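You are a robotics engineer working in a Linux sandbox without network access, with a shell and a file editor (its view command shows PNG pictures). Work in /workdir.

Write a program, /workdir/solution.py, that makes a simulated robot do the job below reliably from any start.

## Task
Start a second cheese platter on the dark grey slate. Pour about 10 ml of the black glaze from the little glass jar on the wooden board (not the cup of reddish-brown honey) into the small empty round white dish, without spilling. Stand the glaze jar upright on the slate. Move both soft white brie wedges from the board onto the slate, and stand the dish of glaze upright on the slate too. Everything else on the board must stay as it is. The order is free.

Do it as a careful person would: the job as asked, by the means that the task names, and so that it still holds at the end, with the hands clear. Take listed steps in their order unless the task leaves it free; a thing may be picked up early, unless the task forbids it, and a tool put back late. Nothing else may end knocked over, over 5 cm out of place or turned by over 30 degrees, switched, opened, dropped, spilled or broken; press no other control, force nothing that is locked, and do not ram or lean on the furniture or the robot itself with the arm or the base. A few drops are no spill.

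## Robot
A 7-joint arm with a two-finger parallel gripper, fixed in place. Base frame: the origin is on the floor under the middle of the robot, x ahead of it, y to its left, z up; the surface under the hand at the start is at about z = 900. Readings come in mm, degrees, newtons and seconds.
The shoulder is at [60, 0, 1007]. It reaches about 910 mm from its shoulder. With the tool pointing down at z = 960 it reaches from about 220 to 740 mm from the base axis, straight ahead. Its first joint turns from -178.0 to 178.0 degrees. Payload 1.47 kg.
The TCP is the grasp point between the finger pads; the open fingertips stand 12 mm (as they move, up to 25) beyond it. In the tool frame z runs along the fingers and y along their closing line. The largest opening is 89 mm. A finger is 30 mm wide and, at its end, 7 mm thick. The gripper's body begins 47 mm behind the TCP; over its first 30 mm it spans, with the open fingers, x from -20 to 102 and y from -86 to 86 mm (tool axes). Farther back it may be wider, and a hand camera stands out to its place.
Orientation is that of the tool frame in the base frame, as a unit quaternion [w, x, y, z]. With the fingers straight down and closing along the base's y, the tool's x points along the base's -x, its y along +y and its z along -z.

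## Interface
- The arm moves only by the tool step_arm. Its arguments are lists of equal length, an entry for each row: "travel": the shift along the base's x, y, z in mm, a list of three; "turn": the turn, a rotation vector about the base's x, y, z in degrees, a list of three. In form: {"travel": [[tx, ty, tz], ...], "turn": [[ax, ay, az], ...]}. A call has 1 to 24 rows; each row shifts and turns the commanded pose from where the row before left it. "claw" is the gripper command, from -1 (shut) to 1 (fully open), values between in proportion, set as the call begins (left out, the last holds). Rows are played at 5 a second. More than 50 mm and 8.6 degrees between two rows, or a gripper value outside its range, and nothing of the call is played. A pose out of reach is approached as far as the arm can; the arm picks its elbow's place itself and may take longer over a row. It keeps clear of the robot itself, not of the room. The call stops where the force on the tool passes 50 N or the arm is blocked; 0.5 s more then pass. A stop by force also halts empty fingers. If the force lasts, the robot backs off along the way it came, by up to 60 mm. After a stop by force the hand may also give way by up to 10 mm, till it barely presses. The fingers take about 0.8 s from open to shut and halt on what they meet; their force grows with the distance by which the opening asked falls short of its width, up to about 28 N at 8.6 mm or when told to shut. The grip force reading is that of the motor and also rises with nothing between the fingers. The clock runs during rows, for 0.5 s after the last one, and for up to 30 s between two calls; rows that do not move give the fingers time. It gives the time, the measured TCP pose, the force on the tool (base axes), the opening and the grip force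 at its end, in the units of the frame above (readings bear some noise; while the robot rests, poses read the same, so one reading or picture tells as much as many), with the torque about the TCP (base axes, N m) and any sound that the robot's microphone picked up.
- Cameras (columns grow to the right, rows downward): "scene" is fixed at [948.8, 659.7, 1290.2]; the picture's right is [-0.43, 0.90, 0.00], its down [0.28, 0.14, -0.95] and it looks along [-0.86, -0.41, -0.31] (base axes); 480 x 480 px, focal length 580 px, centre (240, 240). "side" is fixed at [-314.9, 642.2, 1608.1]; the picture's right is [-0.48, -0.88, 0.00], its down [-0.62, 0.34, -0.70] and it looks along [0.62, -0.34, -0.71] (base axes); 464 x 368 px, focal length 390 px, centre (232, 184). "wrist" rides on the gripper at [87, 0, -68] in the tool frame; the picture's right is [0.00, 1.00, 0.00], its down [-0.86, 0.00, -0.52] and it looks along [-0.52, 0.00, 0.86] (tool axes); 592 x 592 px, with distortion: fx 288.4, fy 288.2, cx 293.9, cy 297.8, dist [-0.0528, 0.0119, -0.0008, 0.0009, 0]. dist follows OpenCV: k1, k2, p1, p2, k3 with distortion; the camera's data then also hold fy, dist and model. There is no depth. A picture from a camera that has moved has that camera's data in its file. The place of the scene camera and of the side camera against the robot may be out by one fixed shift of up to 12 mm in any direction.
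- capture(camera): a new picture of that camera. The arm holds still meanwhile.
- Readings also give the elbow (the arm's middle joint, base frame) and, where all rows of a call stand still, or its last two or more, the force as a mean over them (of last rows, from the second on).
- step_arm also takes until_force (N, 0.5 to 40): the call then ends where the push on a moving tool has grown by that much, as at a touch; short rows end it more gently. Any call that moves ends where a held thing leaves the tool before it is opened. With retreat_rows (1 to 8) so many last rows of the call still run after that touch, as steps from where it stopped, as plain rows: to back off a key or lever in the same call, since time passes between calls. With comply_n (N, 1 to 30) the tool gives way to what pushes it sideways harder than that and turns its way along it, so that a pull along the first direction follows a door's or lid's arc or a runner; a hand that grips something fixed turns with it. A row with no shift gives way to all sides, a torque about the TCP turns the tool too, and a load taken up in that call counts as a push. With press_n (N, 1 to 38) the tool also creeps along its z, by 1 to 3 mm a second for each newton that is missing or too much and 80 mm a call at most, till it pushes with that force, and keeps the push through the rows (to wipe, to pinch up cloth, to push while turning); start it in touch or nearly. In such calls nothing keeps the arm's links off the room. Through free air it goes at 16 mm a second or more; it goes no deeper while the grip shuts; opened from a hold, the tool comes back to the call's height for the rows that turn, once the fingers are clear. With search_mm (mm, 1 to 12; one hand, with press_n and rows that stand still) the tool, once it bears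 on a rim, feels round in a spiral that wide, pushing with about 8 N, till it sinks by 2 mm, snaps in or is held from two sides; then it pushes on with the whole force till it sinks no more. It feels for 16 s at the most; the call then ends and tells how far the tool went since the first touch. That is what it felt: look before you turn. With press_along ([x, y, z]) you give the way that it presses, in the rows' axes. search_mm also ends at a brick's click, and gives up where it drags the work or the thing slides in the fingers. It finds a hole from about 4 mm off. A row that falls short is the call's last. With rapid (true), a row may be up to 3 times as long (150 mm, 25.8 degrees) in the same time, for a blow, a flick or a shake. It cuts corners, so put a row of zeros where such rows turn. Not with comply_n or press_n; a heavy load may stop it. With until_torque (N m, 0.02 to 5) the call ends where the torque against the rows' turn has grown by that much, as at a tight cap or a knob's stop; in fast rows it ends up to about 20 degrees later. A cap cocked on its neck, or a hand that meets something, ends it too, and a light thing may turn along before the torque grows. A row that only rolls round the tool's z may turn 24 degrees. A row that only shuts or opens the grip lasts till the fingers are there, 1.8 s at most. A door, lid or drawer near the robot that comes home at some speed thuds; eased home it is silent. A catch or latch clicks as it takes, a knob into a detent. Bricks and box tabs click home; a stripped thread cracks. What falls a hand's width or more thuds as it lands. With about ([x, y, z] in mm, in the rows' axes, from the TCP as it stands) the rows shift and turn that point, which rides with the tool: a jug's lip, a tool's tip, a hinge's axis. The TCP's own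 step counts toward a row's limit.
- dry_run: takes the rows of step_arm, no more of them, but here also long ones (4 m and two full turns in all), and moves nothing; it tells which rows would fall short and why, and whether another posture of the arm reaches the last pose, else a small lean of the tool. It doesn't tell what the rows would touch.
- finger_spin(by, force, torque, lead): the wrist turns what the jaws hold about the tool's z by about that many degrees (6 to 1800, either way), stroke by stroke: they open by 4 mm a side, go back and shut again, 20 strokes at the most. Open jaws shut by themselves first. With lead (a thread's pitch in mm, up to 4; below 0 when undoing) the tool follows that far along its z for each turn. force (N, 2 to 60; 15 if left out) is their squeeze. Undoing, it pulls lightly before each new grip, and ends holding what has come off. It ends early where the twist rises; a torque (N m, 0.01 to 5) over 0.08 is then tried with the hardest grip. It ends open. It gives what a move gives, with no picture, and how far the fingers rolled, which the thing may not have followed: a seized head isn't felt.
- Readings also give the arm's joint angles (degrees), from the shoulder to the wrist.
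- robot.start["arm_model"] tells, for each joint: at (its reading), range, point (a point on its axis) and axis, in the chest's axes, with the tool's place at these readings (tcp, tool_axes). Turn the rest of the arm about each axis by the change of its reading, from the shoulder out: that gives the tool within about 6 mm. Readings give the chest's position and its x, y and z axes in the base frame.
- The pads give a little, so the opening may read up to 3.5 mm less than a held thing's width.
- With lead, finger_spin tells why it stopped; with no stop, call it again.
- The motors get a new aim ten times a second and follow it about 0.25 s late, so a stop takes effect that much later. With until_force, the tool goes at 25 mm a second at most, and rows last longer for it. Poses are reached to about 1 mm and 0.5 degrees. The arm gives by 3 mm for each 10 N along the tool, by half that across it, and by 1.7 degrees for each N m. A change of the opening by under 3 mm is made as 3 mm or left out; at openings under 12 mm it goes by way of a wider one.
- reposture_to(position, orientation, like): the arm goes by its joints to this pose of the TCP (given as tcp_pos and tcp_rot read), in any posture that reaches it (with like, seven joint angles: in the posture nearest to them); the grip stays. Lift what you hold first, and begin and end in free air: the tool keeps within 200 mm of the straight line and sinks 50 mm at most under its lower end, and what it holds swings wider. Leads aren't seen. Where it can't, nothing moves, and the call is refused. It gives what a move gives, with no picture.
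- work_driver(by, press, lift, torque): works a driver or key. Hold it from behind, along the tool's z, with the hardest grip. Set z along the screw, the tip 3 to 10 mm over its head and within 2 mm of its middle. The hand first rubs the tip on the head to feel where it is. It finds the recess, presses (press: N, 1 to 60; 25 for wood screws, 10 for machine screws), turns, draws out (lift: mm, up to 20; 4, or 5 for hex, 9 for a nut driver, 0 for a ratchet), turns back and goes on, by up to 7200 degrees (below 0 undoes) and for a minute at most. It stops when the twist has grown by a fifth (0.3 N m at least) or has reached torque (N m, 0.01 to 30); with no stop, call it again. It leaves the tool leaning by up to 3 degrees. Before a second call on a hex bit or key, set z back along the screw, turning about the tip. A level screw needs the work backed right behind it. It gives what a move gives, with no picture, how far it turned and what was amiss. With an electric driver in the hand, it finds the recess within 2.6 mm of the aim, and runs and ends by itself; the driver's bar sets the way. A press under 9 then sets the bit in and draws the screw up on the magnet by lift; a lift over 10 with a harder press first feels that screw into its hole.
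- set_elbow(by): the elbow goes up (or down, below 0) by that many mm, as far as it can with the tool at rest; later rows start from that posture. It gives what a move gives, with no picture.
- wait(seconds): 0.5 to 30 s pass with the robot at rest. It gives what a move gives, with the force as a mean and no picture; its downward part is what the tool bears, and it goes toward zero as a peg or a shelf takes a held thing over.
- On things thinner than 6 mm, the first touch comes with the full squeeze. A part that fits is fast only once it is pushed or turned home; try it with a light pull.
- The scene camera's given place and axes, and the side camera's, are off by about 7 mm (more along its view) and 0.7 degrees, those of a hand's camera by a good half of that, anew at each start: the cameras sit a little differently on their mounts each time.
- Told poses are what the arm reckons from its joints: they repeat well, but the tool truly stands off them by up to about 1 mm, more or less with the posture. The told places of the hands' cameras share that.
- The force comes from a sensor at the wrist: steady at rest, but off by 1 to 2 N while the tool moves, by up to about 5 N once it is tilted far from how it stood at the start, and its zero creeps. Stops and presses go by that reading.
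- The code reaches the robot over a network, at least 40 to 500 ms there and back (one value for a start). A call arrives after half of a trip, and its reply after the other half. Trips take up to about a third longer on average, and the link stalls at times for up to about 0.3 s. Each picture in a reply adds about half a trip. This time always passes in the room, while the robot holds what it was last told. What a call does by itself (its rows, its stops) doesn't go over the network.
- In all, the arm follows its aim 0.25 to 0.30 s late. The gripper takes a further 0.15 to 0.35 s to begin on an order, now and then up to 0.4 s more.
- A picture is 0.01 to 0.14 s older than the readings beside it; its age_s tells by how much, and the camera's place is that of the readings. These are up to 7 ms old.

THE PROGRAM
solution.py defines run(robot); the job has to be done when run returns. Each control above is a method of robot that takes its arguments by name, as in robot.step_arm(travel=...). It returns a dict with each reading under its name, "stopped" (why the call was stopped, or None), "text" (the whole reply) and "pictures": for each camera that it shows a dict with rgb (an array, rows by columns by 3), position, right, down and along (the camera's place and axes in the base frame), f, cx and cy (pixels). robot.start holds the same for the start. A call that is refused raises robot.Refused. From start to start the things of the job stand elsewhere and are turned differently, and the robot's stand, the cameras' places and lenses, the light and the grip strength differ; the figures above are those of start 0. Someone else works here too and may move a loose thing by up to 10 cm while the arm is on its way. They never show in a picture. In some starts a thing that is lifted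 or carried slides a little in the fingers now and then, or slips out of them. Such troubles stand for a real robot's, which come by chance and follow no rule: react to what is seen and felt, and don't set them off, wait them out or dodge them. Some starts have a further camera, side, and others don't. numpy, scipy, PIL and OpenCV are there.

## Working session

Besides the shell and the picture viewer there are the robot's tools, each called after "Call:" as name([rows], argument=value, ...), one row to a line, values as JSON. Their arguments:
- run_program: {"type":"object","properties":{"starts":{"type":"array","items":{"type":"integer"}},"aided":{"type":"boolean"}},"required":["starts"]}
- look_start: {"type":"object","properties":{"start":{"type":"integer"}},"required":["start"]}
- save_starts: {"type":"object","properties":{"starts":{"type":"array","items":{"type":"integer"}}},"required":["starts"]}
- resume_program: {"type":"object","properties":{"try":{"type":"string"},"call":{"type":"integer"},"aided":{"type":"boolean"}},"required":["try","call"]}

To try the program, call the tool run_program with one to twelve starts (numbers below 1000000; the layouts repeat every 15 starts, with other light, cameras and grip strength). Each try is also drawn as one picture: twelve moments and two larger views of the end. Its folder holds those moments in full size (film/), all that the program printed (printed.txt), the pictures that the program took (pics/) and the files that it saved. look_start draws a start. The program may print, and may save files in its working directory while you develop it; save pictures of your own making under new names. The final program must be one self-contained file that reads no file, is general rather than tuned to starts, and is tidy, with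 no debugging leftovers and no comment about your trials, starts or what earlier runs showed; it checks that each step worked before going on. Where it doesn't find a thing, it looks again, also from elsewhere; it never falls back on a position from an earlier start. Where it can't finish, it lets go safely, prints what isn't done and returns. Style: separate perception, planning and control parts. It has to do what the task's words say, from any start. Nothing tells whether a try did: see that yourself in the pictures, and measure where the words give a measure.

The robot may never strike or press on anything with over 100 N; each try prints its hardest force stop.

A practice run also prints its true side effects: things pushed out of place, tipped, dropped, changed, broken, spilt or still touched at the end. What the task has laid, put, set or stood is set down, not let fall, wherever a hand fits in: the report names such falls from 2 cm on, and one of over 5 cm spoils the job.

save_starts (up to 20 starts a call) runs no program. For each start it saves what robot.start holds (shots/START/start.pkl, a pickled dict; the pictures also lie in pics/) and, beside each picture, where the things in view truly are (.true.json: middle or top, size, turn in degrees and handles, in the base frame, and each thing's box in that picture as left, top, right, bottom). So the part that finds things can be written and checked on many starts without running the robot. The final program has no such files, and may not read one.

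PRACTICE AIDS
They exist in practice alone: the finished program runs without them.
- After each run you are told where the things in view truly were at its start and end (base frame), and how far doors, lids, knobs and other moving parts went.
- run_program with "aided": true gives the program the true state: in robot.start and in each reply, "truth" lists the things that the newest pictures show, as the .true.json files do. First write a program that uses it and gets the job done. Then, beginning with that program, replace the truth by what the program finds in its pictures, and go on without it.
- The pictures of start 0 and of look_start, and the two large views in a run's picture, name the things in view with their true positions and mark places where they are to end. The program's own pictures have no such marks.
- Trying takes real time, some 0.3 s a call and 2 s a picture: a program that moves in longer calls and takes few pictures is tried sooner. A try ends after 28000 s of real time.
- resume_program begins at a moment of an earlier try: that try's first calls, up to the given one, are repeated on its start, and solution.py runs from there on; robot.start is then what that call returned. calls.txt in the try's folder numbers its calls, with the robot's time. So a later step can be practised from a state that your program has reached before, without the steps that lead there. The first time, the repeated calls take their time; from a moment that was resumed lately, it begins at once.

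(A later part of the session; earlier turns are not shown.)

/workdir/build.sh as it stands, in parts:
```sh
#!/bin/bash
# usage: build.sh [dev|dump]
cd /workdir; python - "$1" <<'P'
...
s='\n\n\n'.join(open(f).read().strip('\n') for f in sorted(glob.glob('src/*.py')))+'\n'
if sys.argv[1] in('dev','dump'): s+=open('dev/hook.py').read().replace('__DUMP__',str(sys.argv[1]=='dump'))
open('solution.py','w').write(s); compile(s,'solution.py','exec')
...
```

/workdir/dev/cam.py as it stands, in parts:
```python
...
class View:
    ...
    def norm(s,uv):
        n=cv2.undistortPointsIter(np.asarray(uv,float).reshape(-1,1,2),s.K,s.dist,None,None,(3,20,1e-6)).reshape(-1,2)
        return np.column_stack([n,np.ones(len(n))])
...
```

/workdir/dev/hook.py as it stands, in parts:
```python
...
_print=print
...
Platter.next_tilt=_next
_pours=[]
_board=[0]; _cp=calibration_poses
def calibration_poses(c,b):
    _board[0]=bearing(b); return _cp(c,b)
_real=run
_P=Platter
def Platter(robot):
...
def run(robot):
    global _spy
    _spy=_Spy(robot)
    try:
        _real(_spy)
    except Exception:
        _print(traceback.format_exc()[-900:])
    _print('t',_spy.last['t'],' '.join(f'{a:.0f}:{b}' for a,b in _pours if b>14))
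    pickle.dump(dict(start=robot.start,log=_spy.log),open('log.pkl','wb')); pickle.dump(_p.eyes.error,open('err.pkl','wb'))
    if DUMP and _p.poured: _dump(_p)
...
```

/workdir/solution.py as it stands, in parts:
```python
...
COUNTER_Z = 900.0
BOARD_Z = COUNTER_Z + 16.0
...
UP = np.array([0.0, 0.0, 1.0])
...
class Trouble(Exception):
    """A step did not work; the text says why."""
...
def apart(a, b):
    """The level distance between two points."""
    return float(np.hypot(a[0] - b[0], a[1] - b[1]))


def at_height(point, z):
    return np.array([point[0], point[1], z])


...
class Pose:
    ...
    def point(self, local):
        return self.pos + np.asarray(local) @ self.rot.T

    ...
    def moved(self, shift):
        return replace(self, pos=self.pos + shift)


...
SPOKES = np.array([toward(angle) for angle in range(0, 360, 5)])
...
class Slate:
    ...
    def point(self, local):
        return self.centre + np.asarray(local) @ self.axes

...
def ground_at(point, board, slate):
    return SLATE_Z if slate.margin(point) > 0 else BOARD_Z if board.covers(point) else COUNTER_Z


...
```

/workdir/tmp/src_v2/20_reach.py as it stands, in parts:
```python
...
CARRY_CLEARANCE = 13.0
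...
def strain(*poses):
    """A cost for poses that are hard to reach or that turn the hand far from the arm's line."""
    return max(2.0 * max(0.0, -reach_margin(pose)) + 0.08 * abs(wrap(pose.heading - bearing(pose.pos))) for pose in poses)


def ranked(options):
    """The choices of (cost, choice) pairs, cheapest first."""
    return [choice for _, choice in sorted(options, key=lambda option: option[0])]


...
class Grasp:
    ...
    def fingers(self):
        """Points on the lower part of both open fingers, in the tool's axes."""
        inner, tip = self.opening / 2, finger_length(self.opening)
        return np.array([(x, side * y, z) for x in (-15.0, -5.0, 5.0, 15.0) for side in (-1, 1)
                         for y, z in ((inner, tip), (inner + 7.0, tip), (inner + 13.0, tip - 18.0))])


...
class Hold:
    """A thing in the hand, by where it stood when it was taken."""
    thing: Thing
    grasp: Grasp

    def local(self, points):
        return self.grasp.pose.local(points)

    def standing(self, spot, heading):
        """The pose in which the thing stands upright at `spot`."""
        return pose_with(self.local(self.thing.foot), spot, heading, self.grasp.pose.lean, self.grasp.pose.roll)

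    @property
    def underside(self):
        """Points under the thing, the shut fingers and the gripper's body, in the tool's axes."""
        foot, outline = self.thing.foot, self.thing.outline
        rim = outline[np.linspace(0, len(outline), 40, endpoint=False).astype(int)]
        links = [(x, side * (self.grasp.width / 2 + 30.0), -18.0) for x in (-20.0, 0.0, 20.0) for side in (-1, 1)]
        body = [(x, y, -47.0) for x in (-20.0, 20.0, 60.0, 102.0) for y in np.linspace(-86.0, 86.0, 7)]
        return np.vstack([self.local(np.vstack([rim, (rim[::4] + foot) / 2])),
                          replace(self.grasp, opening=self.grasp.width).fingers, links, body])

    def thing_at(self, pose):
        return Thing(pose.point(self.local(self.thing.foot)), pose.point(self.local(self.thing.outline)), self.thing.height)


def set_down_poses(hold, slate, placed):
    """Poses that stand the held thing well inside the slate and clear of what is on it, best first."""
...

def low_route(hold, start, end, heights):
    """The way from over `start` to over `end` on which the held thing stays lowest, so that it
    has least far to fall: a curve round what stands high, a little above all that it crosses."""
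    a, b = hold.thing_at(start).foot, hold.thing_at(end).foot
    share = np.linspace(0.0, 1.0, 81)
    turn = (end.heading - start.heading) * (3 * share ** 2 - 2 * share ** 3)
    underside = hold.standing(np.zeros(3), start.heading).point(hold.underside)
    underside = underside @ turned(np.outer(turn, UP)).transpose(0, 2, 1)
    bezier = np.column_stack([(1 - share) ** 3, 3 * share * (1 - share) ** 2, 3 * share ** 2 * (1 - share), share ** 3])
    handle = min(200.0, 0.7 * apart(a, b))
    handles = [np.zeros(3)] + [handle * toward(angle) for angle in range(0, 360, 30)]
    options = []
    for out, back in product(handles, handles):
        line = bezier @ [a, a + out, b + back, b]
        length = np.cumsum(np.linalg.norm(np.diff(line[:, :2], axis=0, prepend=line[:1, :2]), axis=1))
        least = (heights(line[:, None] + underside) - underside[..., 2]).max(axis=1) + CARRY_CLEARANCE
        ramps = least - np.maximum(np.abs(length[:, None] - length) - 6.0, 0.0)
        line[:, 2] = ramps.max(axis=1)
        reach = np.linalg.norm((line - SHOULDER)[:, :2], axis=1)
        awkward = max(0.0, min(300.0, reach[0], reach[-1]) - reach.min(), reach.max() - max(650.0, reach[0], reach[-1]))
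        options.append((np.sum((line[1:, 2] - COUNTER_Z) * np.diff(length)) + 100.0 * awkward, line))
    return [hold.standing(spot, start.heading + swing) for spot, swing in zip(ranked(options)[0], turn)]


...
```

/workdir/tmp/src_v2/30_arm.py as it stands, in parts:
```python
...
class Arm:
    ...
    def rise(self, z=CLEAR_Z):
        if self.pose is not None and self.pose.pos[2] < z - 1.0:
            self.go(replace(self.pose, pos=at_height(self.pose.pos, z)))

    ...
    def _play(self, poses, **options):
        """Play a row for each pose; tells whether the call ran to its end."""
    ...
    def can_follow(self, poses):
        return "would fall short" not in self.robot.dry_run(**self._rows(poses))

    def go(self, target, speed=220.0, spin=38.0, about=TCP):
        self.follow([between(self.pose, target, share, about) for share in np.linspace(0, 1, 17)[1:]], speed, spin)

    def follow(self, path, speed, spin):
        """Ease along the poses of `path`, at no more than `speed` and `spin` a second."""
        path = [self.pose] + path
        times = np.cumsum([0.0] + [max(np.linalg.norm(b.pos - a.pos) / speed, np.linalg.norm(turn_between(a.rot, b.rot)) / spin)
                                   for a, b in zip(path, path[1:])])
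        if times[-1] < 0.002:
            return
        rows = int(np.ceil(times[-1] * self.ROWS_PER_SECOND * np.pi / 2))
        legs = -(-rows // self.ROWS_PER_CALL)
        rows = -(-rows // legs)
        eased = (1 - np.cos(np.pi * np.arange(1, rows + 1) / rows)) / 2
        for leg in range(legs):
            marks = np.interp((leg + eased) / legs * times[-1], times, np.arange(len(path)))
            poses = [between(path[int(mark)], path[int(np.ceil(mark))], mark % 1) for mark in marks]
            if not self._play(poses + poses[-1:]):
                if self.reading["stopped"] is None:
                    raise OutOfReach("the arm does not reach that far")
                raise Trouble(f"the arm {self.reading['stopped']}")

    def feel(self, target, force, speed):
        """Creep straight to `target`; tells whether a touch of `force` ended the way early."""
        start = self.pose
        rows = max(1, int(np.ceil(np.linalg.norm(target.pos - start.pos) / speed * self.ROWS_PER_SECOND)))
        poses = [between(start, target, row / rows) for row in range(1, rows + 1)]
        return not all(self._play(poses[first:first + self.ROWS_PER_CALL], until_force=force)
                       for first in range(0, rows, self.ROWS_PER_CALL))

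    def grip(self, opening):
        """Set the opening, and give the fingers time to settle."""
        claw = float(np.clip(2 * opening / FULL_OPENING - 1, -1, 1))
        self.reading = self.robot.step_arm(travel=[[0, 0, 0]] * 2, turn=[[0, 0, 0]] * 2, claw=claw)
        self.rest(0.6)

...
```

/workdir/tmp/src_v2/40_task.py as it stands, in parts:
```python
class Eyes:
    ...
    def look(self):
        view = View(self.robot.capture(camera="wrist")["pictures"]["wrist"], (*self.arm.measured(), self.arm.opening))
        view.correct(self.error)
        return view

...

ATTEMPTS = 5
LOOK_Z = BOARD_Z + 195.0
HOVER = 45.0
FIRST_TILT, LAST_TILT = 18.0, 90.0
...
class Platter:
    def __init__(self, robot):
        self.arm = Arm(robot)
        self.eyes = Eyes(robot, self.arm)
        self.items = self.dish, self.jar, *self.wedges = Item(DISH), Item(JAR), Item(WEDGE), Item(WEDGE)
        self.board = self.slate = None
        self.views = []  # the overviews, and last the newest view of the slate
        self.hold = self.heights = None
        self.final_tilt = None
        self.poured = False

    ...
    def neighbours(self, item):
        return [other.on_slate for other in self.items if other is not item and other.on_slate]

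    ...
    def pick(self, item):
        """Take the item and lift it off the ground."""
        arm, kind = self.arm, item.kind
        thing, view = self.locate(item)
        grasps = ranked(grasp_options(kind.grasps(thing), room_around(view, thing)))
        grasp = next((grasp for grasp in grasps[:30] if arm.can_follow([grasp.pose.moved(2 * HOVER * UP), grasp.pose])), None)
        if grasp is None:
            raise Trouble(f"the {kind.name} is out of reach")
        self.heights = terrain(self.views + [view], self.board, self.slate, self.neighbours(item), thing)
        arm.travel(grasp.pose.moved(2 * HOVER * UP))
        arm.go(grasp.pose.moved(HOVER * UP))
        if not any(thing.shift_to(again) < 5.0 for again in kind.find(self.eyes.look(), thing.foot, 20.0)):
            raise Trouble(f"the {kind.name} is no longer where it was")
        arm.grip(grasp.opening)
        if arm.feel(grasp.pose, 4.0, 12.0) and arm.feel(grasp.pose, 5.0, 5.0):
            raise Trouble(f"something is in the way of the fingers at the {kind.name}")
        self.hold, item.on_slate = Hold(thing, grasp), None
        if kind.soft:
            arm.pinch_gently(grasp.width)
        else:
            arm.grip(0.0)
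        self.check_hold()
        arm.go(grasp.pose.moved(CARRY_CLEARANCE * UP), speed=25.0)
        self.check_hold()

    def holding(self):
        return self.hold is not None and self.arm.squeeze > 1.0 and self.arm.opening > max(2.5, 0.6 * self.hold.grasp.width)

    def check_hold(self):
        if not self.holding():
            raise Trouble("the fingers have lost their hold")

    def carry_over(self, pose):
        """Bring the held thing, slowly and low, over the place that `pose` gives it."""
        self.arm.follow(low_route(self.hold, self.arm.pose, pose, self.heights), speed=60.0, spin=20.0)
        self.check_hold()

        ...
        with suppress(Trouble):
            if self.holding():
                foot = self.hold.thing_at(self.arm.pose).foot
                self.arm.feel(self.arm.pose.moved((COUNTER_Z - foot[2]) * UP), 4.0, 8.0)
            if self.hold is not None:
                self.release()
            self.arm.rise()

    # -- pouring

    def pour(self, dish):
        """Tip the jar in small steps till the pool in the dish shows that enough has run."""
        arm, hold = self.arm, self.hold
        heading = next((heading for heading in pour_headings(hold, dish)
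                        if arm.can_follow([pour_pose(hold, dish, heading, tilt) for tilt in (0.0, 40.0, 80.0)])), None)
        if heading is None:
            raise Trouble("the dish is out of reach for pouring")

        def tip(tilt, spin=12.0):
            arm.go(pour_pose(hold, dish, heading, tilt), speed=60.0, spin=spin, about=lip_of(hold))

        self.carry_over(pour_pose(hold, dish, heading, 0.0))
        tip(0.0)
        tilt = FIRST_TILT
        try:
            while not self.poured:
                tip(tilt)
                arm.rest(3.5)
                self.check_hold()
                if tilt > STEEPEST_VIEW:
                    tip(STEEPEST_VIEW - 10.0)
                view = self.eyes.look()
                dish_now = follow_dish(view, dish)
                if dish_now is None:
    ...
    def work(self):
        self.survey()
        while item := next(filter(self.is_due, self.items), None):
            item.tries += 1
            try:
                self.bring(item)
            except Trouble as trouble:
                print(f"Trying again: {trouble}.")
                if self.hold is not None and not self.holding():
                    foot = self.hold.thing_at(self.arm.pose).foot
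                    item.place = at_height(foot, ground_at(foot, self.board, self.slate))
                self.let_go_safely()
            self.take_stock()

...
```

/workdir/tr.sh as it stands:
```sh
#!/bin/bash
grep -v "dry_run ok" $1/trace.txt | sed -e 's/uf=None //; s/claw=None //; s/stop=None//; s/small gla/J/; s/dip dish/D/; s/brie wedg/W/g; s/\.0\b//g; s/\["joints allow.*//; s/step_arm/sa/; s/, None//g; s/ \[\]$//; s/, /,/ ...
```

```bash
cd /workdir && cp -r src tmp/src_v3 && python - <<'E'
import re
def sub(f,a,b,n=1):
    s=open(f).read(); assert s.count(a)>=1,(f,a); open(f,'w').write(s.replace(a,b) if n==0 else s.replace(a,b,n))
R='src/20_reach.py'
sub(R,'''    """A thing in the hand, by where it stood when it was taken."""
    thing: Thing
    grasp: Grasp

    def local(self, points):
        return self.grasp.pose.local(points)
''','''    """A thing in the hand, by where it stood when it was taken and how it has slid since."""
    thing: Thing
    grasp: Grasp
    slide: tuple = (0.0, 0.0, 0.0)

    def local(self, points):
        return self.grasp.pose.local(points + self.slide)
''')
sub(R,'''def low_route(''','''def resting_pose(hold, pose, heights):
    """The pose nearest to `pose` that stands the held thing on level, bare ground or where it came from."""
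    foot = hold.thing_at(pose).foot
    radius = distance.cdist([hold.thing.foot], hold.thing.outline).max() + 20.0
    footprint = np.vstack([share * radius * SPOKES for share in (0.3, 0.6, 0.8, 1.0)])
    options = [(apart(foot, hold.thing.foot), hold.standing(hold.thing.foot, hold.grasp.pose.heading))]
    for shift in product(range(-150, 151, 10), range(-150, 151, 10), [0]):
        ground = heights(foot + shift + footprint)
        if np.ptp(ground) < 0.5 and ground.max() < BOARD_Z + 0.5:
            rest = hold.standing(at_height(foot + shift, ground.max()), pose.heading)
            underside = rest.point(hold.underside)
            if np.all(underside[:, 2] > heights(underside) - 1.0):
                options.append((np.linalg.norm(shift) + strain(rest), rest))
    return ranked(options)[0]


def legs_of(route, length):
    """The route cut into equal legs of at most this length."""
    way = np.cumsum([0.0] + [np.linalg.norm(b.pos - a.pos) for a, b in zip(route, route[1:])])
    cuts = np.searchsorted(way, np.linspace(0.0, way[-1], int(way[-1] / length) + 2)[1:-1]).tolist()
    return [route[first:last] for first, last in zip([0] + cuts, cuts + [len(route)])]


def low_route(''')
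A='src/30_arm.py'
sub(A,'''    def follow(self, path, speed, spin):
        """Ease along the poses of `path`, at no more than `speed` and `spin` a second."""''','''    def follow(self, path, speed, spin, **guard):
        """Ease along the poses of `path`, at no more than `speed` and `spin` a second."""''')
sub(A,"self._play(poses + poses[-1:]):","self._play(poses + poses[-1:], **guard):")
T='src/40_task.py'
sub(T,"        self.hold = self.heights = None\n","        self.held = self.hold = self.gripped_view = self.heights = None\n")
sub(T,'''        self.hold, item.on_slate = Hold(thing, grasp), None
''','''        self.held, self.hold, item.on_slate = item, Hold(thing, grasp), None
''')
sub(T,'''        self.check_hold()
        arm.go(grasp.pose.moved(CARRY_CLEARANCE * UP), speed=25.0)
        self.check_hold()
''','''        self.check_hold()
        self.gripped_view = self.eyes.look()
        self.carry([grasp.pose.moved(CARRY_CLEARANCE * UP)])
''')
s=open(T).read()
a=s.index('    def carry_over('); b=s.index('    # -- pouring')
s=s[:a]+'''    def check_seat(self):
        """See that the held thing has not slid in the fingers."""
        if self.gripped_view is not None and self.holding():
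            slide = slide_of(self.hold.thing, self.gripped_view, self.eyes.look())
            if np.linalg.norm(slide) > 7.0:
                self.hold, self.gripped_view = replace(self.hold, slide=slide), None
                raise Trouble(f"the {self.held.kind.name} has slid in the fingers")

    def carry(self, route):
        """Take the held thing slowly along the route; a touch or a failing hold ends the way."""
        for leg in legs_of(route, 65.0):
            try:
                self.arm.follow(leg, speed=30.0, spin=20.0, until_force=5.0)
            finally:
                self.check_seat()
            self.check_hold()

    def carry_over(self, pose):
        self.carry(low_route(self.hold, self.arm.pose, pose, self.heights))

    def set_down(self, pose):
        """Lower the held thing to `pose`, or till it is borne, let go and lift the hand clear."""
        arm = self.arm
        near = pose.moved(CARRY_CLEARANCE * UP)
        if arm.pose.pos[2] > near.pos[2] + 1.0 and arm.feel(near, 4.5, 20.0) and arm.feel(near, 5.0, 5.0):
            raise Trouble("something is in the way under the hand")
        for force in (3.0, 4.5):
            if not arm.feel(pose.moved(-1.5 * UP), force, 5.0) or arm.pose.pos[2] < pose.pos[2] + 2.5:
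                break
        self.release()

    def release(self):
        foot = self.hold.thing_at(self.arm.pose).foot
        self.held.place = at_height(foot, ground_at(foot, self.board, self.slate))
        self.arm.grip(self.hold.grasp.opening)
        self.held = self.hold = self.gripped_view = None
        self.arm.go(self.arm.pose.moved(HOVER * UP), speed=60.0)

    def stand_on_slate(self, item):
        poses = set_down_poses(self.hold, self.slate, self.neighbours(item))
        pose = next((pose for pose in poses[:30] if self.arm.can_follow([pose.moved(60.0 * UP), pose])), None)
        if pose is None:
            raise Trouble(f"there is no free place on the slate for the {item.kind.name}")
        self.carry_over(pose)
        self.set_down(pose)

    def let_go_safely(self):
        """Stand whatever is held on the nearest level ground, and lift the hand clear."""
        arm = self.arm
        with suppress(Trouble):
            if self.holding():
                rest = resting_pose(self.hold, arm.pose, self.heights)
                if apart(rest.pos, arm.pose.pos) > 2.0:
                    self.carry_over(rest)
        with suppress(Trouble):
            for force in (3.0, 4.5):
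                if self.holding():
                    arm.feel(replace(arm.pose, pos=at_height(arm.pose.pos, COUNTER_Z)), force, 6.0)
            if self.hold is not None:
                self.release()
            arm.rise()

'''+s[b:]
open(T,'w').write(s)
sub(T,'''        tip(0.0)
        tilt = FIRST_TILT
''','''        tip(0.0)
        self.gripped_view = None  # the jar looks different once its glaze has run
        tilt = FIRST_TILT
''')
sub(T,'''                if self.hold is not None and not self.holding():
                    foot = self.hold.thing_at(self.arm.pose).foot
                    item.place = at_height(foot, ground_at(foot, self.board, self.slate))
''','')
sub(T,"ATTEMPTS = 5","ATTEMPTS = 6")
H='dev/hook.py'
sub(H,"_pours=[]\n",'''_pours=[]
_so=slide_of; _slides=[]
def slide_of(th,a,b):
    s=_so(th,a,b); _spy.txt.write(f'PRINT slide {s}\\n'); _spy.log[-1]['thing']=(th.foot,th.outline,th.height); _slides.append(np.linalg.norm(s)); return s*__ACT__
''')
sub(H,"    _print('t',","    _print('slides',len(_slides),np.round(sorted(_slides)[-6:]))\n    _print('t',")
sub('build.sh',"str(sys.argv[1]=='dump'))","str(sys.argv[1]=='dump')).replace('__ACT__',__import__('os').environ.get('ACT','1'))")
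E
ACT=0 ./build.sh dump; tail -3 solution.py
```

```text
    q=h.standing(spot,b); a.go(a.pose.moved(40*UP)); a.go(q)
    s=np.sign(q.roll)
    a.go(replace(q,roll=q.roll-s*115,lean=q.lean),spin=30); a.rest(12)
```

Call:
run_program(starts=[52,67,68,69,70,71], aided=true)

```text
start 52: the program ran to its end; ended at 519 s after 272 calls; force stops 0; side effects: dip dish tipped; spilled 11 ml or g; dip dish is still touched; something was spilt; picture: runs/022_start52/film.png
truly, at the start (base frame, mm): small glaze jar middle [441.0, 579.0, 935.0], turned -45.0 degrees; dip dish middle [30.0, 511.0, 915.0], turned -151.0 degrees; slate top [247.0, 392.0, 909.0], turned 56.0 degrees; brie wedge middle [521.0, 514.0, 926.0]; brie wedge middle [509.0, 560.0, 926.0]; slate middle [247.0, 392.0, 904.0], turned 56.0 degrees
truly, at the end (base frame, mm): small glaze jar middle [292.0, 378.0, 928.0], turned -58.0 degrees; dip dish middle [221.0, 443.0, 1027.0], turned -69.0 degrees; slate top [247.0, 392.0, 909.0], turned 56.0 degrees; brie wedge middle [176.0, 368.0, 919.0]; brie wedge middle [229.0, 313.0, 919.0]; slate middle [247.0, 392.0, 904.0], turned 56.0 degrees; emmental wedge middle [391.0, 630.0, 924.0], turned -45.0 degrees; emmental wedge middle [415.0, 657.0, 935.0], turned -44.0 degrees; cheddar wedge middle [486.0, 666.0, 924.0], turned -45.0 degrees; pecan middle [525.0, 615.0, 920.0], turned -143.0 degrees; pecan middle [520.0, 634.0, 920.0], turned -167.0 degrees; pecan middle [536.0, 599.0, 920.0], turned -116.0 degrees; pecan middle [528.0, 639.0, 925.0], turned -163.0 degrees; cured ham slice middle [48.0, 831.0, 904.0], its own corners [[100.0, 814.0, 904.0], [31.0, 876.0, 904.0], [-1.0, 848.0, 904.0], [69.0, 777.0, 904.0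]], 100% lying open; pecan middle [541.0, 616.0, 924.0], turned 93.0 degrees; black olive middle [471.0, 736.0, 944.0], turned -169.0 degrees
The platter is started.
slides 27 [ 2.  3.  4. 13. 13. 18.]
t 471.8 44:14.4 46:17.1 48:18.7 50:23.1 52:23.8 54:23.5 56:27.0 58:26.4 60:28.0 61:27.9

start 67: the program ran to its end; ended at 516 s after 259 calls; force stops 0; side effects: dip dish tipped; spilled 11 ml or g; dip dish is still touched; something was spilt; picture: runs/022_start67/film.png
truly, at the start (base frame, mm): small glaze jar middle [442.0, 579.0, 935.0], turned -45.0 degrees; dip dish middle [30.0, 511.0, 915.0], turned -151.0 degrees; slate top [247.0, 392.0, 909.0], turned 56.0 degrees; brie wedge middle [521.0, 514.0, 926.0]; brie wedge middle [510.0, 560.0, 926.0]; slate middle [247.0, 392.0, 904.0], turned 56.0 degrees; emmental wedge middle [391.0, 630.0, 924.0], turned -45.0 degrees; cranberry cheese block middle [583.0, 437.0, 933.0], turned -47.0 degrees; emmental wedge middle [415.0, 657.0, 935.0], turned -44.0 degrees; cashew middle [599.0, 504.0, 959.0], turned 46.0 degrees; almond middle [592.0, 521.0, 959.0], turned 50.0 degrees; almond middle [594.0, 502.0, 950.0], turned -107.0 degrees; almond middle [607.0, 486.0, 951.0], turned 159.0 degrees; peanut middle [603.0, 516.0, 962.0], turned 41.0 degrees; almond middle [601.0, 517.0, 954.0], turned 21.0 degrees; cranberry cheese block middle [606.0, 419.0, 922.0], turned -45.0 degrees
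truly, at the end (base frame, mm): small glaze jar middle [291.0, 379.0, 928.0], turned -62.0 degrees; dip dish middle [216.0, 450.0, 1025.0], turned -58.0 degrees; slate top [247.0, 392.0, 909.0], turned 55.0 degrees; brie wedge middle [175.0, 368.0, 919.0]; brie wedge middle [250.0, 317.0, 919.0]; slate middle [247.0, 392.0, 904.0], turned 55.0 degrees; emmental wedge middle [391.0, 630.0, 924.0], turned -45.0 degrees; emmental wedge middle [415.0, 657.0, 935.0], turned -44.0 degrees; cheddar wedge middle [487.0, 666.0, 924.0], turned -45.0 degrees; pecan middle [525.0, 615.0, 920.0], turned -143.0 degrees; pecan middle [536.0, 598.0, 920.0], turned -116.0 degrees; pecan middle [520.0, 633.0, 920.0], turned -167.0 degrees; pecan middle [528.0, 639.0, 925.0], turned -163.0 degrees; pecan middle [541.0, 616.0, 924.0], turned 93.0 degrees; black olive middle [472.0, 736.0, 944.0], turned -169.0 degrees; cured ham slice middle [48.0, 831.0, 904.0], its own corners [[100.0, 814.0, 904.0], [31.0, 876.0, 904.0], [0.0, 848.0, 904.0], [69.0, 777.0, 904.0]], 100% lying open
The platter is started.
slides 26 [0. 0. 0. 1. 1. 1.]
t 468.4 46:16.7 48:21.3 50:22.5 52:24.6 54:24.7 56:27.4 58:28.0 60:28.1 61:27.9

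start 68: the program ran to its end; ended at 489 s after 267 calls; force stops 0; side effects: dip dish tipped; spilled 11 ml or g; dip dish is still touched; something was spilt; picture: runs/022_start68/film.png
truly, at the start (base frame, mm): small glaze jar middle [621.0, 97.0, 935.0], turned -90.0 degrees; dip dish middle [413.0, 371.0, 915.0], turned -1.0 degrees; slate top [371.0, -59.0, 909.0], turned 91.0 degrees; brie wedge middle [632.0, -6.0, 926.0]; brie wedge middle [656.0, 36.0, 926.0]; slate middle [371.0, -59.0, 904.0], turned 91.0 degrees; cranberry cheese block middle [621.0, -103.0, 933.0], turned -92.0 degrees; cashew middle [680.0, -67.0, 959.0], turned 1.0 degrees; almond middle [687.0, -51.0, 959.0], turned 5.0 degrees; almond middle [675.0, -65.0, 950.0], turned -152.0 degrees; almond middle [673.0, -85.0, 951.0], turned 114.0 degrees; cranberry cheese block middle [624.0, -132.0, 922.0], turned -90.0 degrees; peanut middle [692.0, -62.0, 962.0], turned -4.0 degrees; almond middle [686.0, -76.0, 957.0], turned -3.0 degrees; almond middle [690.0, -59.0, 954.0], turned -24.0 degrees; emmental wedge middle [622.0, 168.0, 924.0], turned -90.0 degrees
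truly, at the end (base frame, mm): small glaze jar middle [415.0, 33.0, 928.0], turned -175.0 degrees; dip dish middle [503.0, 178.0, 1025.0], turned 56.0 degrees; slate top [371.0, -59.0, 909.0], turned 91.0 degrees; brie wedge middle [356.0, -29.0, 919.0]; brie wedge middle [432.0, -42.0, 919.0]; emmental wedge middle [622.0, 168.0, 924.0], turned -90.0 degrees; emmental wedge middle [658.0, 171.0, 935.0], turned -89.0 degrees; cheddar wedge middle [715.0, 127.0, 924.0], turned -90.0 degrees; green olive middle [758.0, 172.0, 950.0], turned -22.0 degrees; pecan middle [716.0, 80.0, 920.0], turned 148.0 degrees; pecan middle [706.0, 63.0, 920.0], turned 172.0 degrees; pecan middle [725.0, 78.0, 925.0], turned 152.0 degrees; pecan middle [702.0, 44.0, 920.0], turned -161.0 degrees; cheddar wedge middle [744.0, 119.0, 924.0], turned -90.0 degrees; pecan middle [718.0, 52.0, 924.0], turned 48.0 degrees; green olive middle [777.0, 197.0, 951.0], turned 154.0 degrees
The platter is started.
slides 27 [0. 0. 1. 2. 4. 6.]
t 442.1 46:17.1 48:18.4 50:22.6 52:23.4 54:23.6 56:27.4 58:27.9 60:27.8 61:27.8

start 69: the program ran to its end; ended at 476 s after 269 calls; force stops 0; side effects: dip dish tipped; spilled 10 ml or g; dip dish is still touched; something was spilt; picture: runs/022_start69/film.png
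truly, at the start (base frame, mm): small glaze jar middle [406.0, 543.0, 935.0], turned -45.0 degrees; dip dish middle [249.0, 541.0, 915.0], turned 136.0 degrees; slate top [417.0, 246.0, 909.0], turned -57.0 degrees; brie wedge middle [486.0, 479.0, 926.0]; brie wedge middle [474.0, 525.0, 926.0]; emmental wedge middle [356.0, 595.0, 924.0], turned -45.0 degrees; slate middle [417.0, 246.0, 904.0], turned -57.0 degrees
truly, at the end (base frame, mm): small glaze jar middle [504.0, 196.0, 928.0], turned -138.0 degrees; dip dish middle [213.0, 452.0, 1025.0], turned 39.0 degrees; slate top [417.0, 246.0, 909.0], turned -57.0 degrees; brie wedge middle [452.0, 141.0, 919.0]; brie wedge middle [372.0, 234.0, 919.0]; emmental wedge middle [356.0, 595.0, 924.0], turned -45.0 degrees; emmental wedge middle [380.0, 622.0, 935.0], turned -44.0 degrees; cheddar wedge middle [451.0, 631.0, 924.0], turned -45.0 degrees; slate middle [417.0, 246.0, 904.0], turned -57.0 degrees; pecan middle [490.0, 580.0, 920.0], turned -143.0 degrees; pecan middle [485.0, 598.0, 920.0], turned -167.0 degrees; pecan middle [501.0, 563.0, 920.0], turned -116.0 degrees; pecan middle [492.0, 604.0, 925.0], turned -163.0 degrees; pecan middle [506.0, 581.0, 924.0], turned 93.0 degrees; cheddar wedge middle [477.0, 646.0, 924.0], turned -45.0 degrees; cheese board middle [515.0, 553.0, 908.0], turned -45.0 degrees
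truly, parts that move: hob power key slides from 0 (shut) to 2 (open) mm: -0 at the start, -0 to -0 on the way, -0 at the end
The platter is started.
slides 26 [1. 1. 1. 2. 2. 4.]
t 430.5 46:17.8 48:20.4 50:22.8 52:21.9 54:25.8 56:26.7 58:26.7 59:27.7

start 70: the program ran to its end; ended at 552 s after 283 calls; force stops 0; side effects: dip dish tipped; spilled 11 ml or g; dip dish is still touched; something was spilt; picture: runs/022_start70/film.png
truly, at the start (base frame, mm): small glaze jar middle [406.0, 614.0, 935.0], turned -45.0 degrees; dip dish middle [175.0, 723.0, 915.0], turned -134.0 degrees; slate top [347.0, 296.0, 909.0], turned 118.0 degrees; brie wedge middle [486.0, 549.0, 926.0]; brie wedge middle [474.0, 596.0, 926.0]; slate middle [347.0, 296.0, 904.0], turned 118.0 degrees; cheese crumb middle [511.0, 454.0, 918.0], turned -45.0 degrees
truly, at the end (base frame, mm): small glaze jar middle [429.0, 240.0, 928.0], turned -167.0 degrees; dip dish middle [204.0, 456.0, 1026.0], turned -78.0 degrees; slate top [347.0, 296.0, 909.0], turned 118.0 degrees; brie wedge middle [348.0, 265.0, 919.0]; brie wedge middle [349.0, 197.0, 919.0]; slate middle [347.0, 296.0, 904.0], turned 118.0 degrees; emmental wedge middle [356.0, 665.0, 924.0], turned -45.0 degrees; emmental wedge middle [380.0, 693.0, 935.0], turned -44.0 degrees; cheddar wedge middle [451.0, 702.0, 924.0], turned -45.0 degrees; pecan middle [490.0, 651.0, 920.0], turned -143.0 degrees; cranberry cheese block middle [547.0, 473.0, 933.0], turned -47.0 degrees; pecan middle [501.0, 634.0, 920.0], turned -116.0 degrees; pecan middle [485.0, 669.0, 920.0], turned -167.0 degrees; pecan middle [492.0, 674.0, 925.0], turned -163.0 degrees; pecan middle [506.0, 651.0,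 924.0], turned 93.0 degrees; cheese board middle [515.0, 624.0, 908.0], turned -45.0 degrees
truly, parts that move: hob power key slides from 0 (shut) to 2 (open) mm: -0 at the start, -0 to -0 on the way, -0 at the end; right peninsula cupboard door turns from 0 (shut) to 108 (open) degrees: 0 at the start, 0 to 0 on the way, 0 at the end
The platter is started.
slides 29 [21. 24. 26. 26. 26. 31.]
t 500.9 44:14.3 46:15.5 48:19.7 50:22.5 52:24.6 54:24.2 56:27.7 58:28.2 60:28.1 61:28.2

start 71: the program crashed; ended at 455 s after 289 calls; force stops 0; side effects: none; picture: runs/022_start71/film.png
truly, at the start (base frame, mm): small glaze jar middle [621.0, 97.0, 935.0], turned -90.0 degrees; dip dish middle [421.0, 340.0, 915.0], turned -134.0 degrees; slate top [405.0, 93.0, 909.0], turned -98.0 degrees; brie wedge middle [632.0, -6.0, 926.0]; brie wedge middle [656.0, 36.0, 926.0]; slate middle [405.0, 93.0, 904.0], turned -98.0 degrees; emmental wedge middle [622.0, 168.0, 924.0], turned -90.0 degrees; emmental wedge middle [658.0, 171.0, 935.0], turned -89.0 degrees; cheddar wedge middle [715.0, 127.0, 924.0], turned -90.0 degrees; green olive middle [759.0, 203.0, 948.0], turned 170.0 degrees; black olive middle [754.0, 187.0, 944.0], turned 146.0 degrees; green olive middle [758.0, 172.0, 950.0], turned -22.0 degrees
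truly, at the end (base frame, mm): small glaze jar middle [438.0, -2.0, 928.0], turned -136.0 degrees; dip dish middle [445.0, 148.0, 924.0], turned -153.0 degrees; slate top [405.0, 93.0, 909.0], turned -98.0 degrees; brie wedge middle [416.0, 60.0, 919.0]; brie wedge middle [350.0, 25.0, 919.0]; slate middle [405.0, 93.0, 904.0], turned -98.0 degrees; emmental wedge middle [622.0, 168.0, 924.0], turned -90.0 degrees; emmental wedge middle [658.0, 171.0, 935.0], turned -89.0 degrees; cheddar wedge middle [715.0, 127.0, 924.0], turned -90.0 degrees; pecan middle [706.0, 64.0, 920.0], turned 172.0 degrees; pecan middle [702.0, 44.0, 920.0], turned -162.0 degrees; pecan middle [716.0, 80.0, 920.0], turned 149.0 degrees; pecan middle [718.0, 52.0, 924.0], turned 47.0 degrees; pecan middle [725.0, 79.0, 925.0], turned 151.0 degrees; cheese board middle [705.0, 26.0, 908.0], turned -90.0 degrees; cranberry cheese block middle [621.0, -103.0, 933.0], turned -92.0 degrees
Trying again: the arm stopped in row 11: the force on the tool changed by as much as was asked; the commanded pose now lies on the row's line, as far along as the tool got.
The platter is started.
slides 25 [ 2.  3.  4.  4. 32. 32.]
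t 434.5 46:15.7 48:21.0 50:22.8 52:24.0 54:25.9 56:26.1 58:27.8 59:27.3
Traceback (most recent call last):
  File "solution.py", line 1422, in run
    if DUMP and _p.poured: _dump(_p)
                           ~~~~~^^^^
  File "solution.py", line 1428, in _dump
    q=h.standing(spot,b); a.go(a.pose.moved(40*UP)); a.go(q)
                          ~~~~^^^^^^^^^^^^^^^^^^^^^
  File "solution.py", line 947, in go
    self.follow([between(self.pose, target, share, about) for share in np.linspace(0, 1, 17)[1:]], speed, spin)
    ~~~~~~~~~~~^^^^^^^^^^^^^^^^^^^^^^^^^^^^^^^^^^^^^^^^^^^^^^^^^^^^^^^^^^^^^^^^^^^^^^^^^^^^^^^^^^^^^^^^^^^^^^^^
  File "solution.py", line 966, in follow
    raise Trouble(f"the arm {self.reading['stopped']}")
<run_path>.Trouble: the arm stopped in row 3: the held thing left the tool; the commanded pose is now the measured one
```

```bash
cd /workdir && for r in 52 68 70 71; do echo == $r; grep "PRINT slide" runs/022_start$r/trace.txt | sed 's/PRINT slide//; s/\.  */ /g; s/  */ /g' | tr '\n' ' '; echo; done; ./tr.sh runs/022_start52 170 | sed -n 56,90p
```

```text
== 52
 [-0.5 0 -0 ]  [ 1.5 -0.5 -2 ]  [ 4 -1 -12.]  [ 4.5 -1 -12 ]  [ 8 -1.5 -16 ]  [ 0 0 -0.]  [-0.5 0 -0 ]  [ 0 0 -0.]  [ 0.5 -0.5 -2 ]  [ 0.5 -1.5 -4 ]  [ 0 0 -0.]  [ 0 0 -0.]  [ 0 0 -0.]  [ 0 0 -0.]  [ 0 0 -0.]  [ 0 0 -0.]  [ 0 0 -0.]  [ 0 0 -0.]  [ 0 0 -0.]  [ 0 0 -0.]  [ 0 0 -0.]  [ 0.5 0.5 -0 ]  [ 0.5 0.5 -0 ]  [ 0.5 0.5 -0 ]  [ 0 0 -2.]  [ 1 0.5 -0 ]  [ 0.5 0.5 -0 ]  [ 0 0 -0.] 
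== 68
 [ 0 0 -0.]  [ 0 0 -0.]  [ 0 0 -0.]  [ 0 0 -0.]  [ 0.5 0 -0 ]  [ 0 0 -0.]  [ 0 0.5 -0 ]  [ 0.5 0.5 -0 ]  [-1.5 2.5 2 ]  [ 0 0 -0.]  [ 0 0 -0.]  [ 0 0 -0.]  [ 0 0 -0.]  [ 0 0 -0.]  [ 0 0 -2.]  [-1 1 -6.]  [ 0 0 -0.]  [ 0 0.5 -0 ]  [ 0 0.5 -0 ]  [ 0 0.5 -0 ]  [ 0 0.5 -0 ]  [ 0 0.5 -0 ]  [ 0 0 -0.]  [ 0 0 -0.]  [ 0 0 -0.]  [ 0 0 -0.]  [ 0 0 -0.]  [ 0 0 -0.] 
== 70
 [-12.5 -1.5 -28 ]  [-10 -1.5 -24 ]  [-10.5 -1.5 -24 ]  [ -5 -1 -18.]  [ -9 -1.5 -22 ]  [-10.5 -1.5 -24 ]  [ -3 -0.5 -16 ]  [ -6 -0.5 -20 ]  [ 0 0 -0.]  [ 0 0 -0.]  [ 0 -0.5 -2 ]  [ 0 0 -0.]  [ 0 -0.5 -2 ]  [ 0 0 -0.]  [ 0 0.5 -0 ]  [ 0 0.5 -0 ]  [ 0 0.5 -0 ]  [ 0 0.5 -0 ]  [ 0 0.5 -0 ]  [ 0 0.5 -0 ]  [ 0 0 -0.]  [ 0 0 -0.]  [ 0 0 -0.]  [ 0 0 -0.]  [ 0 0 -0.]  [ 0.5 0.5 -0 ]  [ 0 0 -0.]  [ 0.5 0.5 -0 ]  [ 1 0.5 -0 ]  [ 0 0 -0.] 
== 71
 [ 0 0 -0.]  [-0.5 0.5 -0 ]  [ 0.5 -1 -2 ]  [ 0.5 -1 -2 ]  [ 0 0 -0.]  [ -2 -0.5 -32 ]  [ -0.5 -1 -32 ]  [ 0 0 -0.]  [ 0 0 -0.]  [ 0 0 -0.]  [ 0 0 -0.]  [-1 -0.5 -4 ]  [ 0.5 0 -0 ]  [ 0.5 0 -0 ]  [ 0.5 0 -0 ]  [ 0.5 0 -0 ]  [ 0.5 0 -0 ]  [ 0 0 -0.]  [ 0.5 0 -0 ]  [ 0.5 0 -0 ]  [ 0.5 0 -0 ]  [ 1 -0.5 -0 ]  [ 1 -0.5 -0 ]  [3.5 0.5 2 ]  [2 0 2.]  [-1 1 -6.] 
53 sa t=92.2 rows=4 pos=[419.5,544.1,1010.3] w=88.3 g=0 F=[0.1,1.2,-0.5] j=[58,14,-1,104,0,32,1]   
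54 capture locate/pick [('J',[441,579,935],0),('D',[264,470,924],0),('W',[521,514,926]),('W',[509,560,926])]
56 sa t=94.2 rows=2 pos=[419.5,544.1,1017] w=88.3 g=0.1 F=[0.1,1.1,-0.6] j=[58,14,-1,103,0,33,1]   
57 sa t=95.6 rows=3 pos=[419.5,543.8,1066.5] w=88.3 g=0 F=[0.3,1.2,-0.5] j=[57,12,-1,97,0,40,1]   
58 reposture_to t=97.9 rows=0 pos=[444.9,571.9,1066.5] w=88.3 g=0 F=[-0.1,0.4,-0.4] j=[12,43,56,68,0,64,-64]  
59 sa t=99.3 rows=3 pos=[444.4,572.4,1036.3] w=88.3 g=0 F=[-0.3,0.5,-0.2] j=[10,44,56,73,1,59,-65]   
60 sa t=100.6 rows=3 pos=[444,572.1,991.2] w=88.3 g=0 F=[-0.2,0.4,-0.3] j=[9,46,56,79,0,54,-68]   
61 capture pick/bring [('J',[441,579,935],0),('D',[264,470,924],0),('W',[521,514,926]),('W',[509,560,926])]
62 sa t=102.7 rows=2 claw=58 pos=[443.9,572.2,991.4] w=57.6 g=0 F=[-0.1,0.4,-0.3] j=[9,46,56,79,0,54,-68]   
63 wait t=104 rows=0 pos=[443.9,572.2,991.4] w=57.6 g=0.1 F=[0,0.3,-0.4] j=[9,46,56,79,0,54,-68]  
64 sa t=108.6 rows=19 uf=4 pos=[444.7,571.8,945.3] w=57.6 g=0 F=[-0.1,0.4,-0.3] j=[9,48,54,82,0,48,-70]   
65 sa t=110.8 rows=2 claw=0 pos=[444.8,571.8,945.5] w=42.4 g=28 F=[0,0.4,-0.2] j=[9,48,54,82,0,48,-70]   
66 wait t=112.1 rows=0 pos=[444.8,571.8,945.5] w=42.4 g=27.5 F=[-0.1,0.5,-0.1] j=[9,48,54,82,0,48,-70]  
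67 capture pick/bring [('J',[441,579,935],0),('D',[264,470,924],0),('W',[521,514,926]),('W',[509,560,926])]
68 sa t=114.2 rows=5 uf=5 pos=[444.4,572,959] w=42.4 g=27.6 F=[-0.4,0.4,-1] j=[9,47,55,82,0,50,-69]   
69 capture check_seat/carry/pick/bring [('J',[441,579,949],0),('D',[264,470,924],0),('W',[521,514,926]),('W',[509,560,926])]
PRINT slide [ 0.  0. -0.]
71 sa t=118.3 rows=13 uf=5 pos=[428.6,562.4,977.1] w=42.4 g=27.2 F=[0,0.9,-1.1] j=[6,34,54,99,5,32,-55]   
72 sa t=121.7 rows=13 uf=5 pos=[397.3,545,958.8] w=42.4 g=27.7 F=[0.1,1.4,-1] j=[19,18,40,118,5,10,-25]   
73 capture check_seat/carry/carry_over/pour [('J',[400,552,949],0),('D',[264,470,924],0),('W',[521,514,926]),('W',[509,560,926])]
PRINT slide [-0.5  0.  -0. ]
74 sa t=126.4 rows=17 uf=5 pos=[346.5,517.5,953.3] w=42.4 g=27.9 F=[0.3,1.7,-1] j=[64,7,-4,126,-45,11,55]   
75 capture check_seat/carry/carry_over/pour [('J',[352,523,943],0),('D',[264,470,924],0),('W',[521,514,926]),('W',[509,560,926])]
PRINT slide [ 0.  0. -0.]
76 sa t=131.3 rows=18 uf=5 pos=[300.5,492.7,981.2] w=41.5 g=26 F=[0.5,1.7,-1] j=[69,-2,-1,128,-51,29,77]   
77 capture check_seat/carry/carry_over/pour [('J',[307,496,971],0),('D',[264,470,924],0),('W',[521,514,926]),('W',[509,560,926])]
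PRINT slide [ 0.5 -0.5 -2. ]
78 sa t=136.2 rows=18 uf=5 pos=[244.8,460.9,981.3] w=41.5 g=26.1 F=[0.8,1.6,-1.1] j=[72,-9,5,134,-51,39,87]   
79 capture check_seat/carry/carry_over/pour [('J',[252,464,971],0),('D',[264,470,924],0),('W',[521,514,926]),('W',[509,560,926])]
PRINT slide [ 0.5 -1.5 -4. ]
80 sa t=137.7 rows=2 pos=[244.9,460.9,981] w=41.5 g=26.6 F=[0.8,1.6,-1] j=[72,-9,5,134,-51,38,87]   
81 sa t=141.1 rows=13 pos=[244,460.2,988.1] w=41.5 g=26.2 F=[0.5,1.1,-1] j=[74,-6,0,125,-22,47,61]   
82 wait t=145.2 rows=0 pos=[244,460.2,988.1] w=41.5 g=26 F=[0.5,1,-1] j=[74,-6,0,125,-22,47,61]  
83 capture pour/bring [('J',[248,462,976],18),('D',[264,470,924],0),('W',[521,514,926]),('W',[509,560,926])]
PRINT pour 18 5.5
```

```bash
cd /workdir && ./tr.sh runs/022_start71 200 | grep -B14 -A22 "Trying again";  ./tr.sh runs/022_start71 200 | tail -16
```

```text
57 sa t=83.2 rows=3 pos=[618.6,91.3,991.1] w=88.7 g=0.1 F=[-0.8,1.1,-0.8] j=[-65,22,70,112,23,47,-83]   
58 capture pick/bring [('J',[621,97,935],0),('D',[445,165,924],0),('W',[632,-6,926]),('W',[656,36,926])]
59 sa t=84.9 rows=2 claw=58 pos=[618.3,91.1,990.8] w=58 g=0.1 F=[-0.7,1.3,-1] j=[-65,22,70,112,22,47,-83]   
60 wait t=86 rows=0 pos=[618.3,91.1,990.8] w=58 g=0.1 F=[-0.8,1.3,-1] j=[-65,22,70,112,22,47,-83]  
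61 sa t=90.4 rows=19 uf=4 pos=[618.6,91.4,945.5] w=58 g=0 F=[-0.7,1.4,-0.7] j=[-61,26,66,115,20,41,-84]   
62 sa t=92.5 rows=2 claw=0 pos=[618.6,91.4,945.7] w=42.5 g=28.2 F=[-0.8,1.3,-0.6] j=[-61,26,66,115,20,41,-84]   
63 wait t=93.7 rows=0 pos=[618.6,91.4,945.7] w=42.5 g=27.4 F=[-0.8,1.4,-0.7] j=[-61,26,66,115,20,41,-84]  
64 capture pick/bring [('J',[621,97,936],0),('D',[445,165,924],0),('W',[632,-6,926]),('W',[656,36,926])]
65 sa t=95.3 rows=5 uf=5 pos=[618.6,91.1,958.5] w=42.5 g=27 F=[-0.4,1.2,-1.6] j=[-62,25,67,114,21,43,-84]   
66 capture check_seat/carry/pick/bring [('J',[621,97,948],0),('D',[445,165,924],0),('W',[632,-6,926]),('W',[656,36,926])]
PRINT slide [ 0.  0. -0.]
68 sa t=98.4 rows=23 uf=5 pos=[611.2,93.1,978.3] w=36.3 g=27.7 F=[-1.4,1.9,-0.3] j=[-68,18,73,118,28,40,-82] stop=stopped in row 11: the force on the tool changed by as much as was asked; the commande
69 capture check_seat/carry/carry_over/pour [('J',[615,97,936],0),('D',[445,165,924],0),('W',[632,-6,926]),('W',[656,36,926])]
PRINT slide [ -2.   -0.5 -32. ]
PRINT Trying again: the arm stopped in row 11: the force on the tool changed by as much as was asked; the commanded pose now lies on the row's line,as far along as the tool got.
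70 sa t=100.3 rows=5 uf=5 pos=[619.8,88.7,978.5] w=36.3 g=28.4 F=[-0.6,1.1,-0.5] j=[-64,23,69,113,22,45,-84]   
71 capture check_seat/carry/carry_over/let_go_safely [('J',[622,93,936],0),('D',[445,165,924],0),('W',[632,-6,926]),('W',[656,36,926])]
PRINT slide [ -0.5  -1.  -32. ]
72 sa t=101.7 rows=22 uf=3 pos=[619.6,88.7,978.5] w=36.3 g=27.6 F=[-0.7,0.9,0] j=[-64,23,69,113,22,45,-84] stop=stopped in row 3: the force on the tool changed by as much as was asked; the commanded p
73 sa t=102.9 rows=22 uf=4.5 pos=[619.5,88.6,978.5] w=36.3 g=27.3 F=[-1.2,0.7,-0.1] j=[-64,24,69,113,22,45,-84] stop=stopped in row 3: the force on the tool changed by as much as was asked; the comman
74 sa t=104.5 rows=2 claw=58 pos=[619.5,88.6,978.5] w=58 g=0.1 F=[-0.9,1,-0.8] j=[-64,24,69,113,22,45,-84]   
75 wait t=105.6 rows=0 pos=[619.5,88.6,978.5] w=58 g=0 F=[-0.8,1,-1] j=[-64,24,69,113,22,45,-84]  
76 sa t=107.6 rows=7 pos=[620,88.9,1023.6] w=58 g=0 F=[-1.1,1.3,-0.8] j=[-67,20,71,109,24,52,-82]   
77 sa t=108.8 rows=3 pos=[619.8,89,1065.6] w=58 g=0.1 F=[-0.8,1.3,-0.8] j=[-68,17,72,104,25,58,-80]   
78 reposture_to t=111.1 rows=0 pos=[342.6,61,1097.3] w=58 g=0.1 F=[-0.8,0.5,-0.5] j=[0,-60,0,149,19,67,-39]  
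79 sa t=112.6 rows=2 claw=89 pos=[342.6,61.1,1097.3] w=88.7 g=0 F=[-0.8,0.5,-0.5] j=[-1,-60,0,149,19,67,-39]   
80 wait t=113.8 rows=0 pos=[342.6,61.1,1097.3] w=88.7 g=0 F=[-0.8,0.6,-0.6] j=[-1,-60,0,149,19,67,-39]  
81 capture inspect_slate/take_stock [('J',[622,93,935],0),('D',[445,165,924],0),('W',[632,-6,926]),('W',[656,36,926])]
82 reposture_to t=115.8 rows=0 pos=[582.1,88.3,1065.8] w=88.7 g=0.1 F=[-0.6,0.1,-0.8] j=[-11,-12,19,124,7,37,-5]  
83 sa t=117.2 rows=4 pos=[581.7,88.3,1009.2] w=88.7 g=0.2 F=[-0.5,0.3,-0.2] j=[-11,-9,20,131,6,28,-4]   
84 capture locate/pick [('J',[622,93,935],0),('D',[445,165,924],0),('W',[632,-6,926]),('W',[656,36,926])]
86 sa t=118.7 rows=2 pos=[581.8,88.4,1016.9] w=88.7 g=0.1 F=[-0.7,0.3,-0.9] j=[-11,-9,20,130,6,29,-5]   
87 sa t=120.5 rows=6 pos=[614.6,94.9,1037.2] w=88.7 g=0.1 F=[-1.1,-0.5,0.1] j=[-22,-7,33,127,-28,23,44]   
88 sa t=121.6 rows=3 pos=[614.2,95.8,991.9] w=88.7 g=0 F=[-1.2,-0.3,0] j=[-24,-2,35,130,-41,19,56]   
89 capture pick/bring [('J',[622,93,935],0),('D',[445,165,924],0),('W',[632,-6,926]),('W',[656,36,926])]
90 sa t=123.1 rows=2 claw=58 pos=[614.2,95.8,991.9] w=58 g=0 F=[-1.1,-0.1,0] j=[-24,-2,35,130,-41,19,56]   
91 wait t=124.3 rows=0 pos=[614.2,95.8,991.9] w=58 g=0.1 F=[-1.1,-0.2,-0.1] j=[-24,-2,35,130,-41,19,56]  
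274 sa t=437.3 rows=8 pos=[403.1,162.7,1009] w=88.3 g=0 F=[-0.8,0.3,-0.7] j=[-11,-49,38,153,28,42,4]   
275 capture locate/pick [('J',[438,-2,928],0),('D',[445,165,924],0),('W',[416,60,919]),('W',[350,25,919])]
277 sa t=438.8 rows=2 pos=[402.9,162.5,1015.4] w=88.3 g=0 F=[-0.8,0.2,-0.7] j=[-11,-49,38,152,27,43,4]   
278 sa t=440.9 rows=8 pos=[455.9,122.3,1041.3] w=88.3 g=0 F=[-0.2,1.1,-0.9] j=[-9,-22,15,130,27,64,-26]   
279 sa t=442.1 rows=3 pos=[455.6,122.8,996.3] w=88.3 g=0 F=[-0.2,1,-0.6] j=[-8,-21,16,136,28,56,-29]   
280 capture pick/_dump [('J',[438,-2,928],0),('D',[445,165,924],0),('W',[416,60,919]),('W',[350,25,919])]
281 sa t=444 rows=2 claw=26 pos=[455.6,122.6,996.5] w=26 g=0.1 F=[-0.5,1.2,-0.8] j=[-8,-21,16,136,28,56,-29]   
282 wait t=445.2 rows=0 pos=[455.6,122.6,996.5] w=26 g=0 F=[-0.4,1,-0.7] j=[-8,-21,16,136,28,56,-29]  
283 sa t=449.5 rows=19 uf=4 pos=[456.1,123.1,950.9] w=26 g=0 F=[-0.1,0.8,-0.8] j=[-7,-18,16,141,30,48,-31]   
284 sa t=450.9 rows=2 claw=0 pos=[455.9,123.4,951.7] w=6.5 g=27.9 F=[-1,1.9,1] j=[-7,-18,16,141,30,49,-31]   
285 wait t=452.1 rows=0 pos=[456,123.2,951.6] w=6.5 g=28.1 F=[-0.9,2,1.8] j=[-7,-18,16,141,30,49,-31]  
286 capture pick/_dump [('J',[438,-2,928],0),('D',[445,164,925],2),('W',[416,60,919]),('W',[350,25,919])]
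287 sa t=453.8 rows=5 uf=5 pos=[455.7,122.5,963.8] w=5.6 g=27.1 F=[-0.5,0.9,-1.8] j=[-7,-19,16,140,29,51,-30]   
288 capture check_seat/carry/pick/_dump [('J',[438,-2,928],0),('D',[444,164,931],1),('W',[416,60,919]),('W',[350,25,919])]
PRINT slide [-1.  1. -6.]
289 sa t=455.3 rows=3 pos=[455.7,122.3,1004] w=0 g=22.6 F=[-0.5,0.8,-0.7] j=[-10,-22,17,135,28,58,-29] stop=stopped in row 3: the held thing left the tool; the commanded pose is now the measured one  
```

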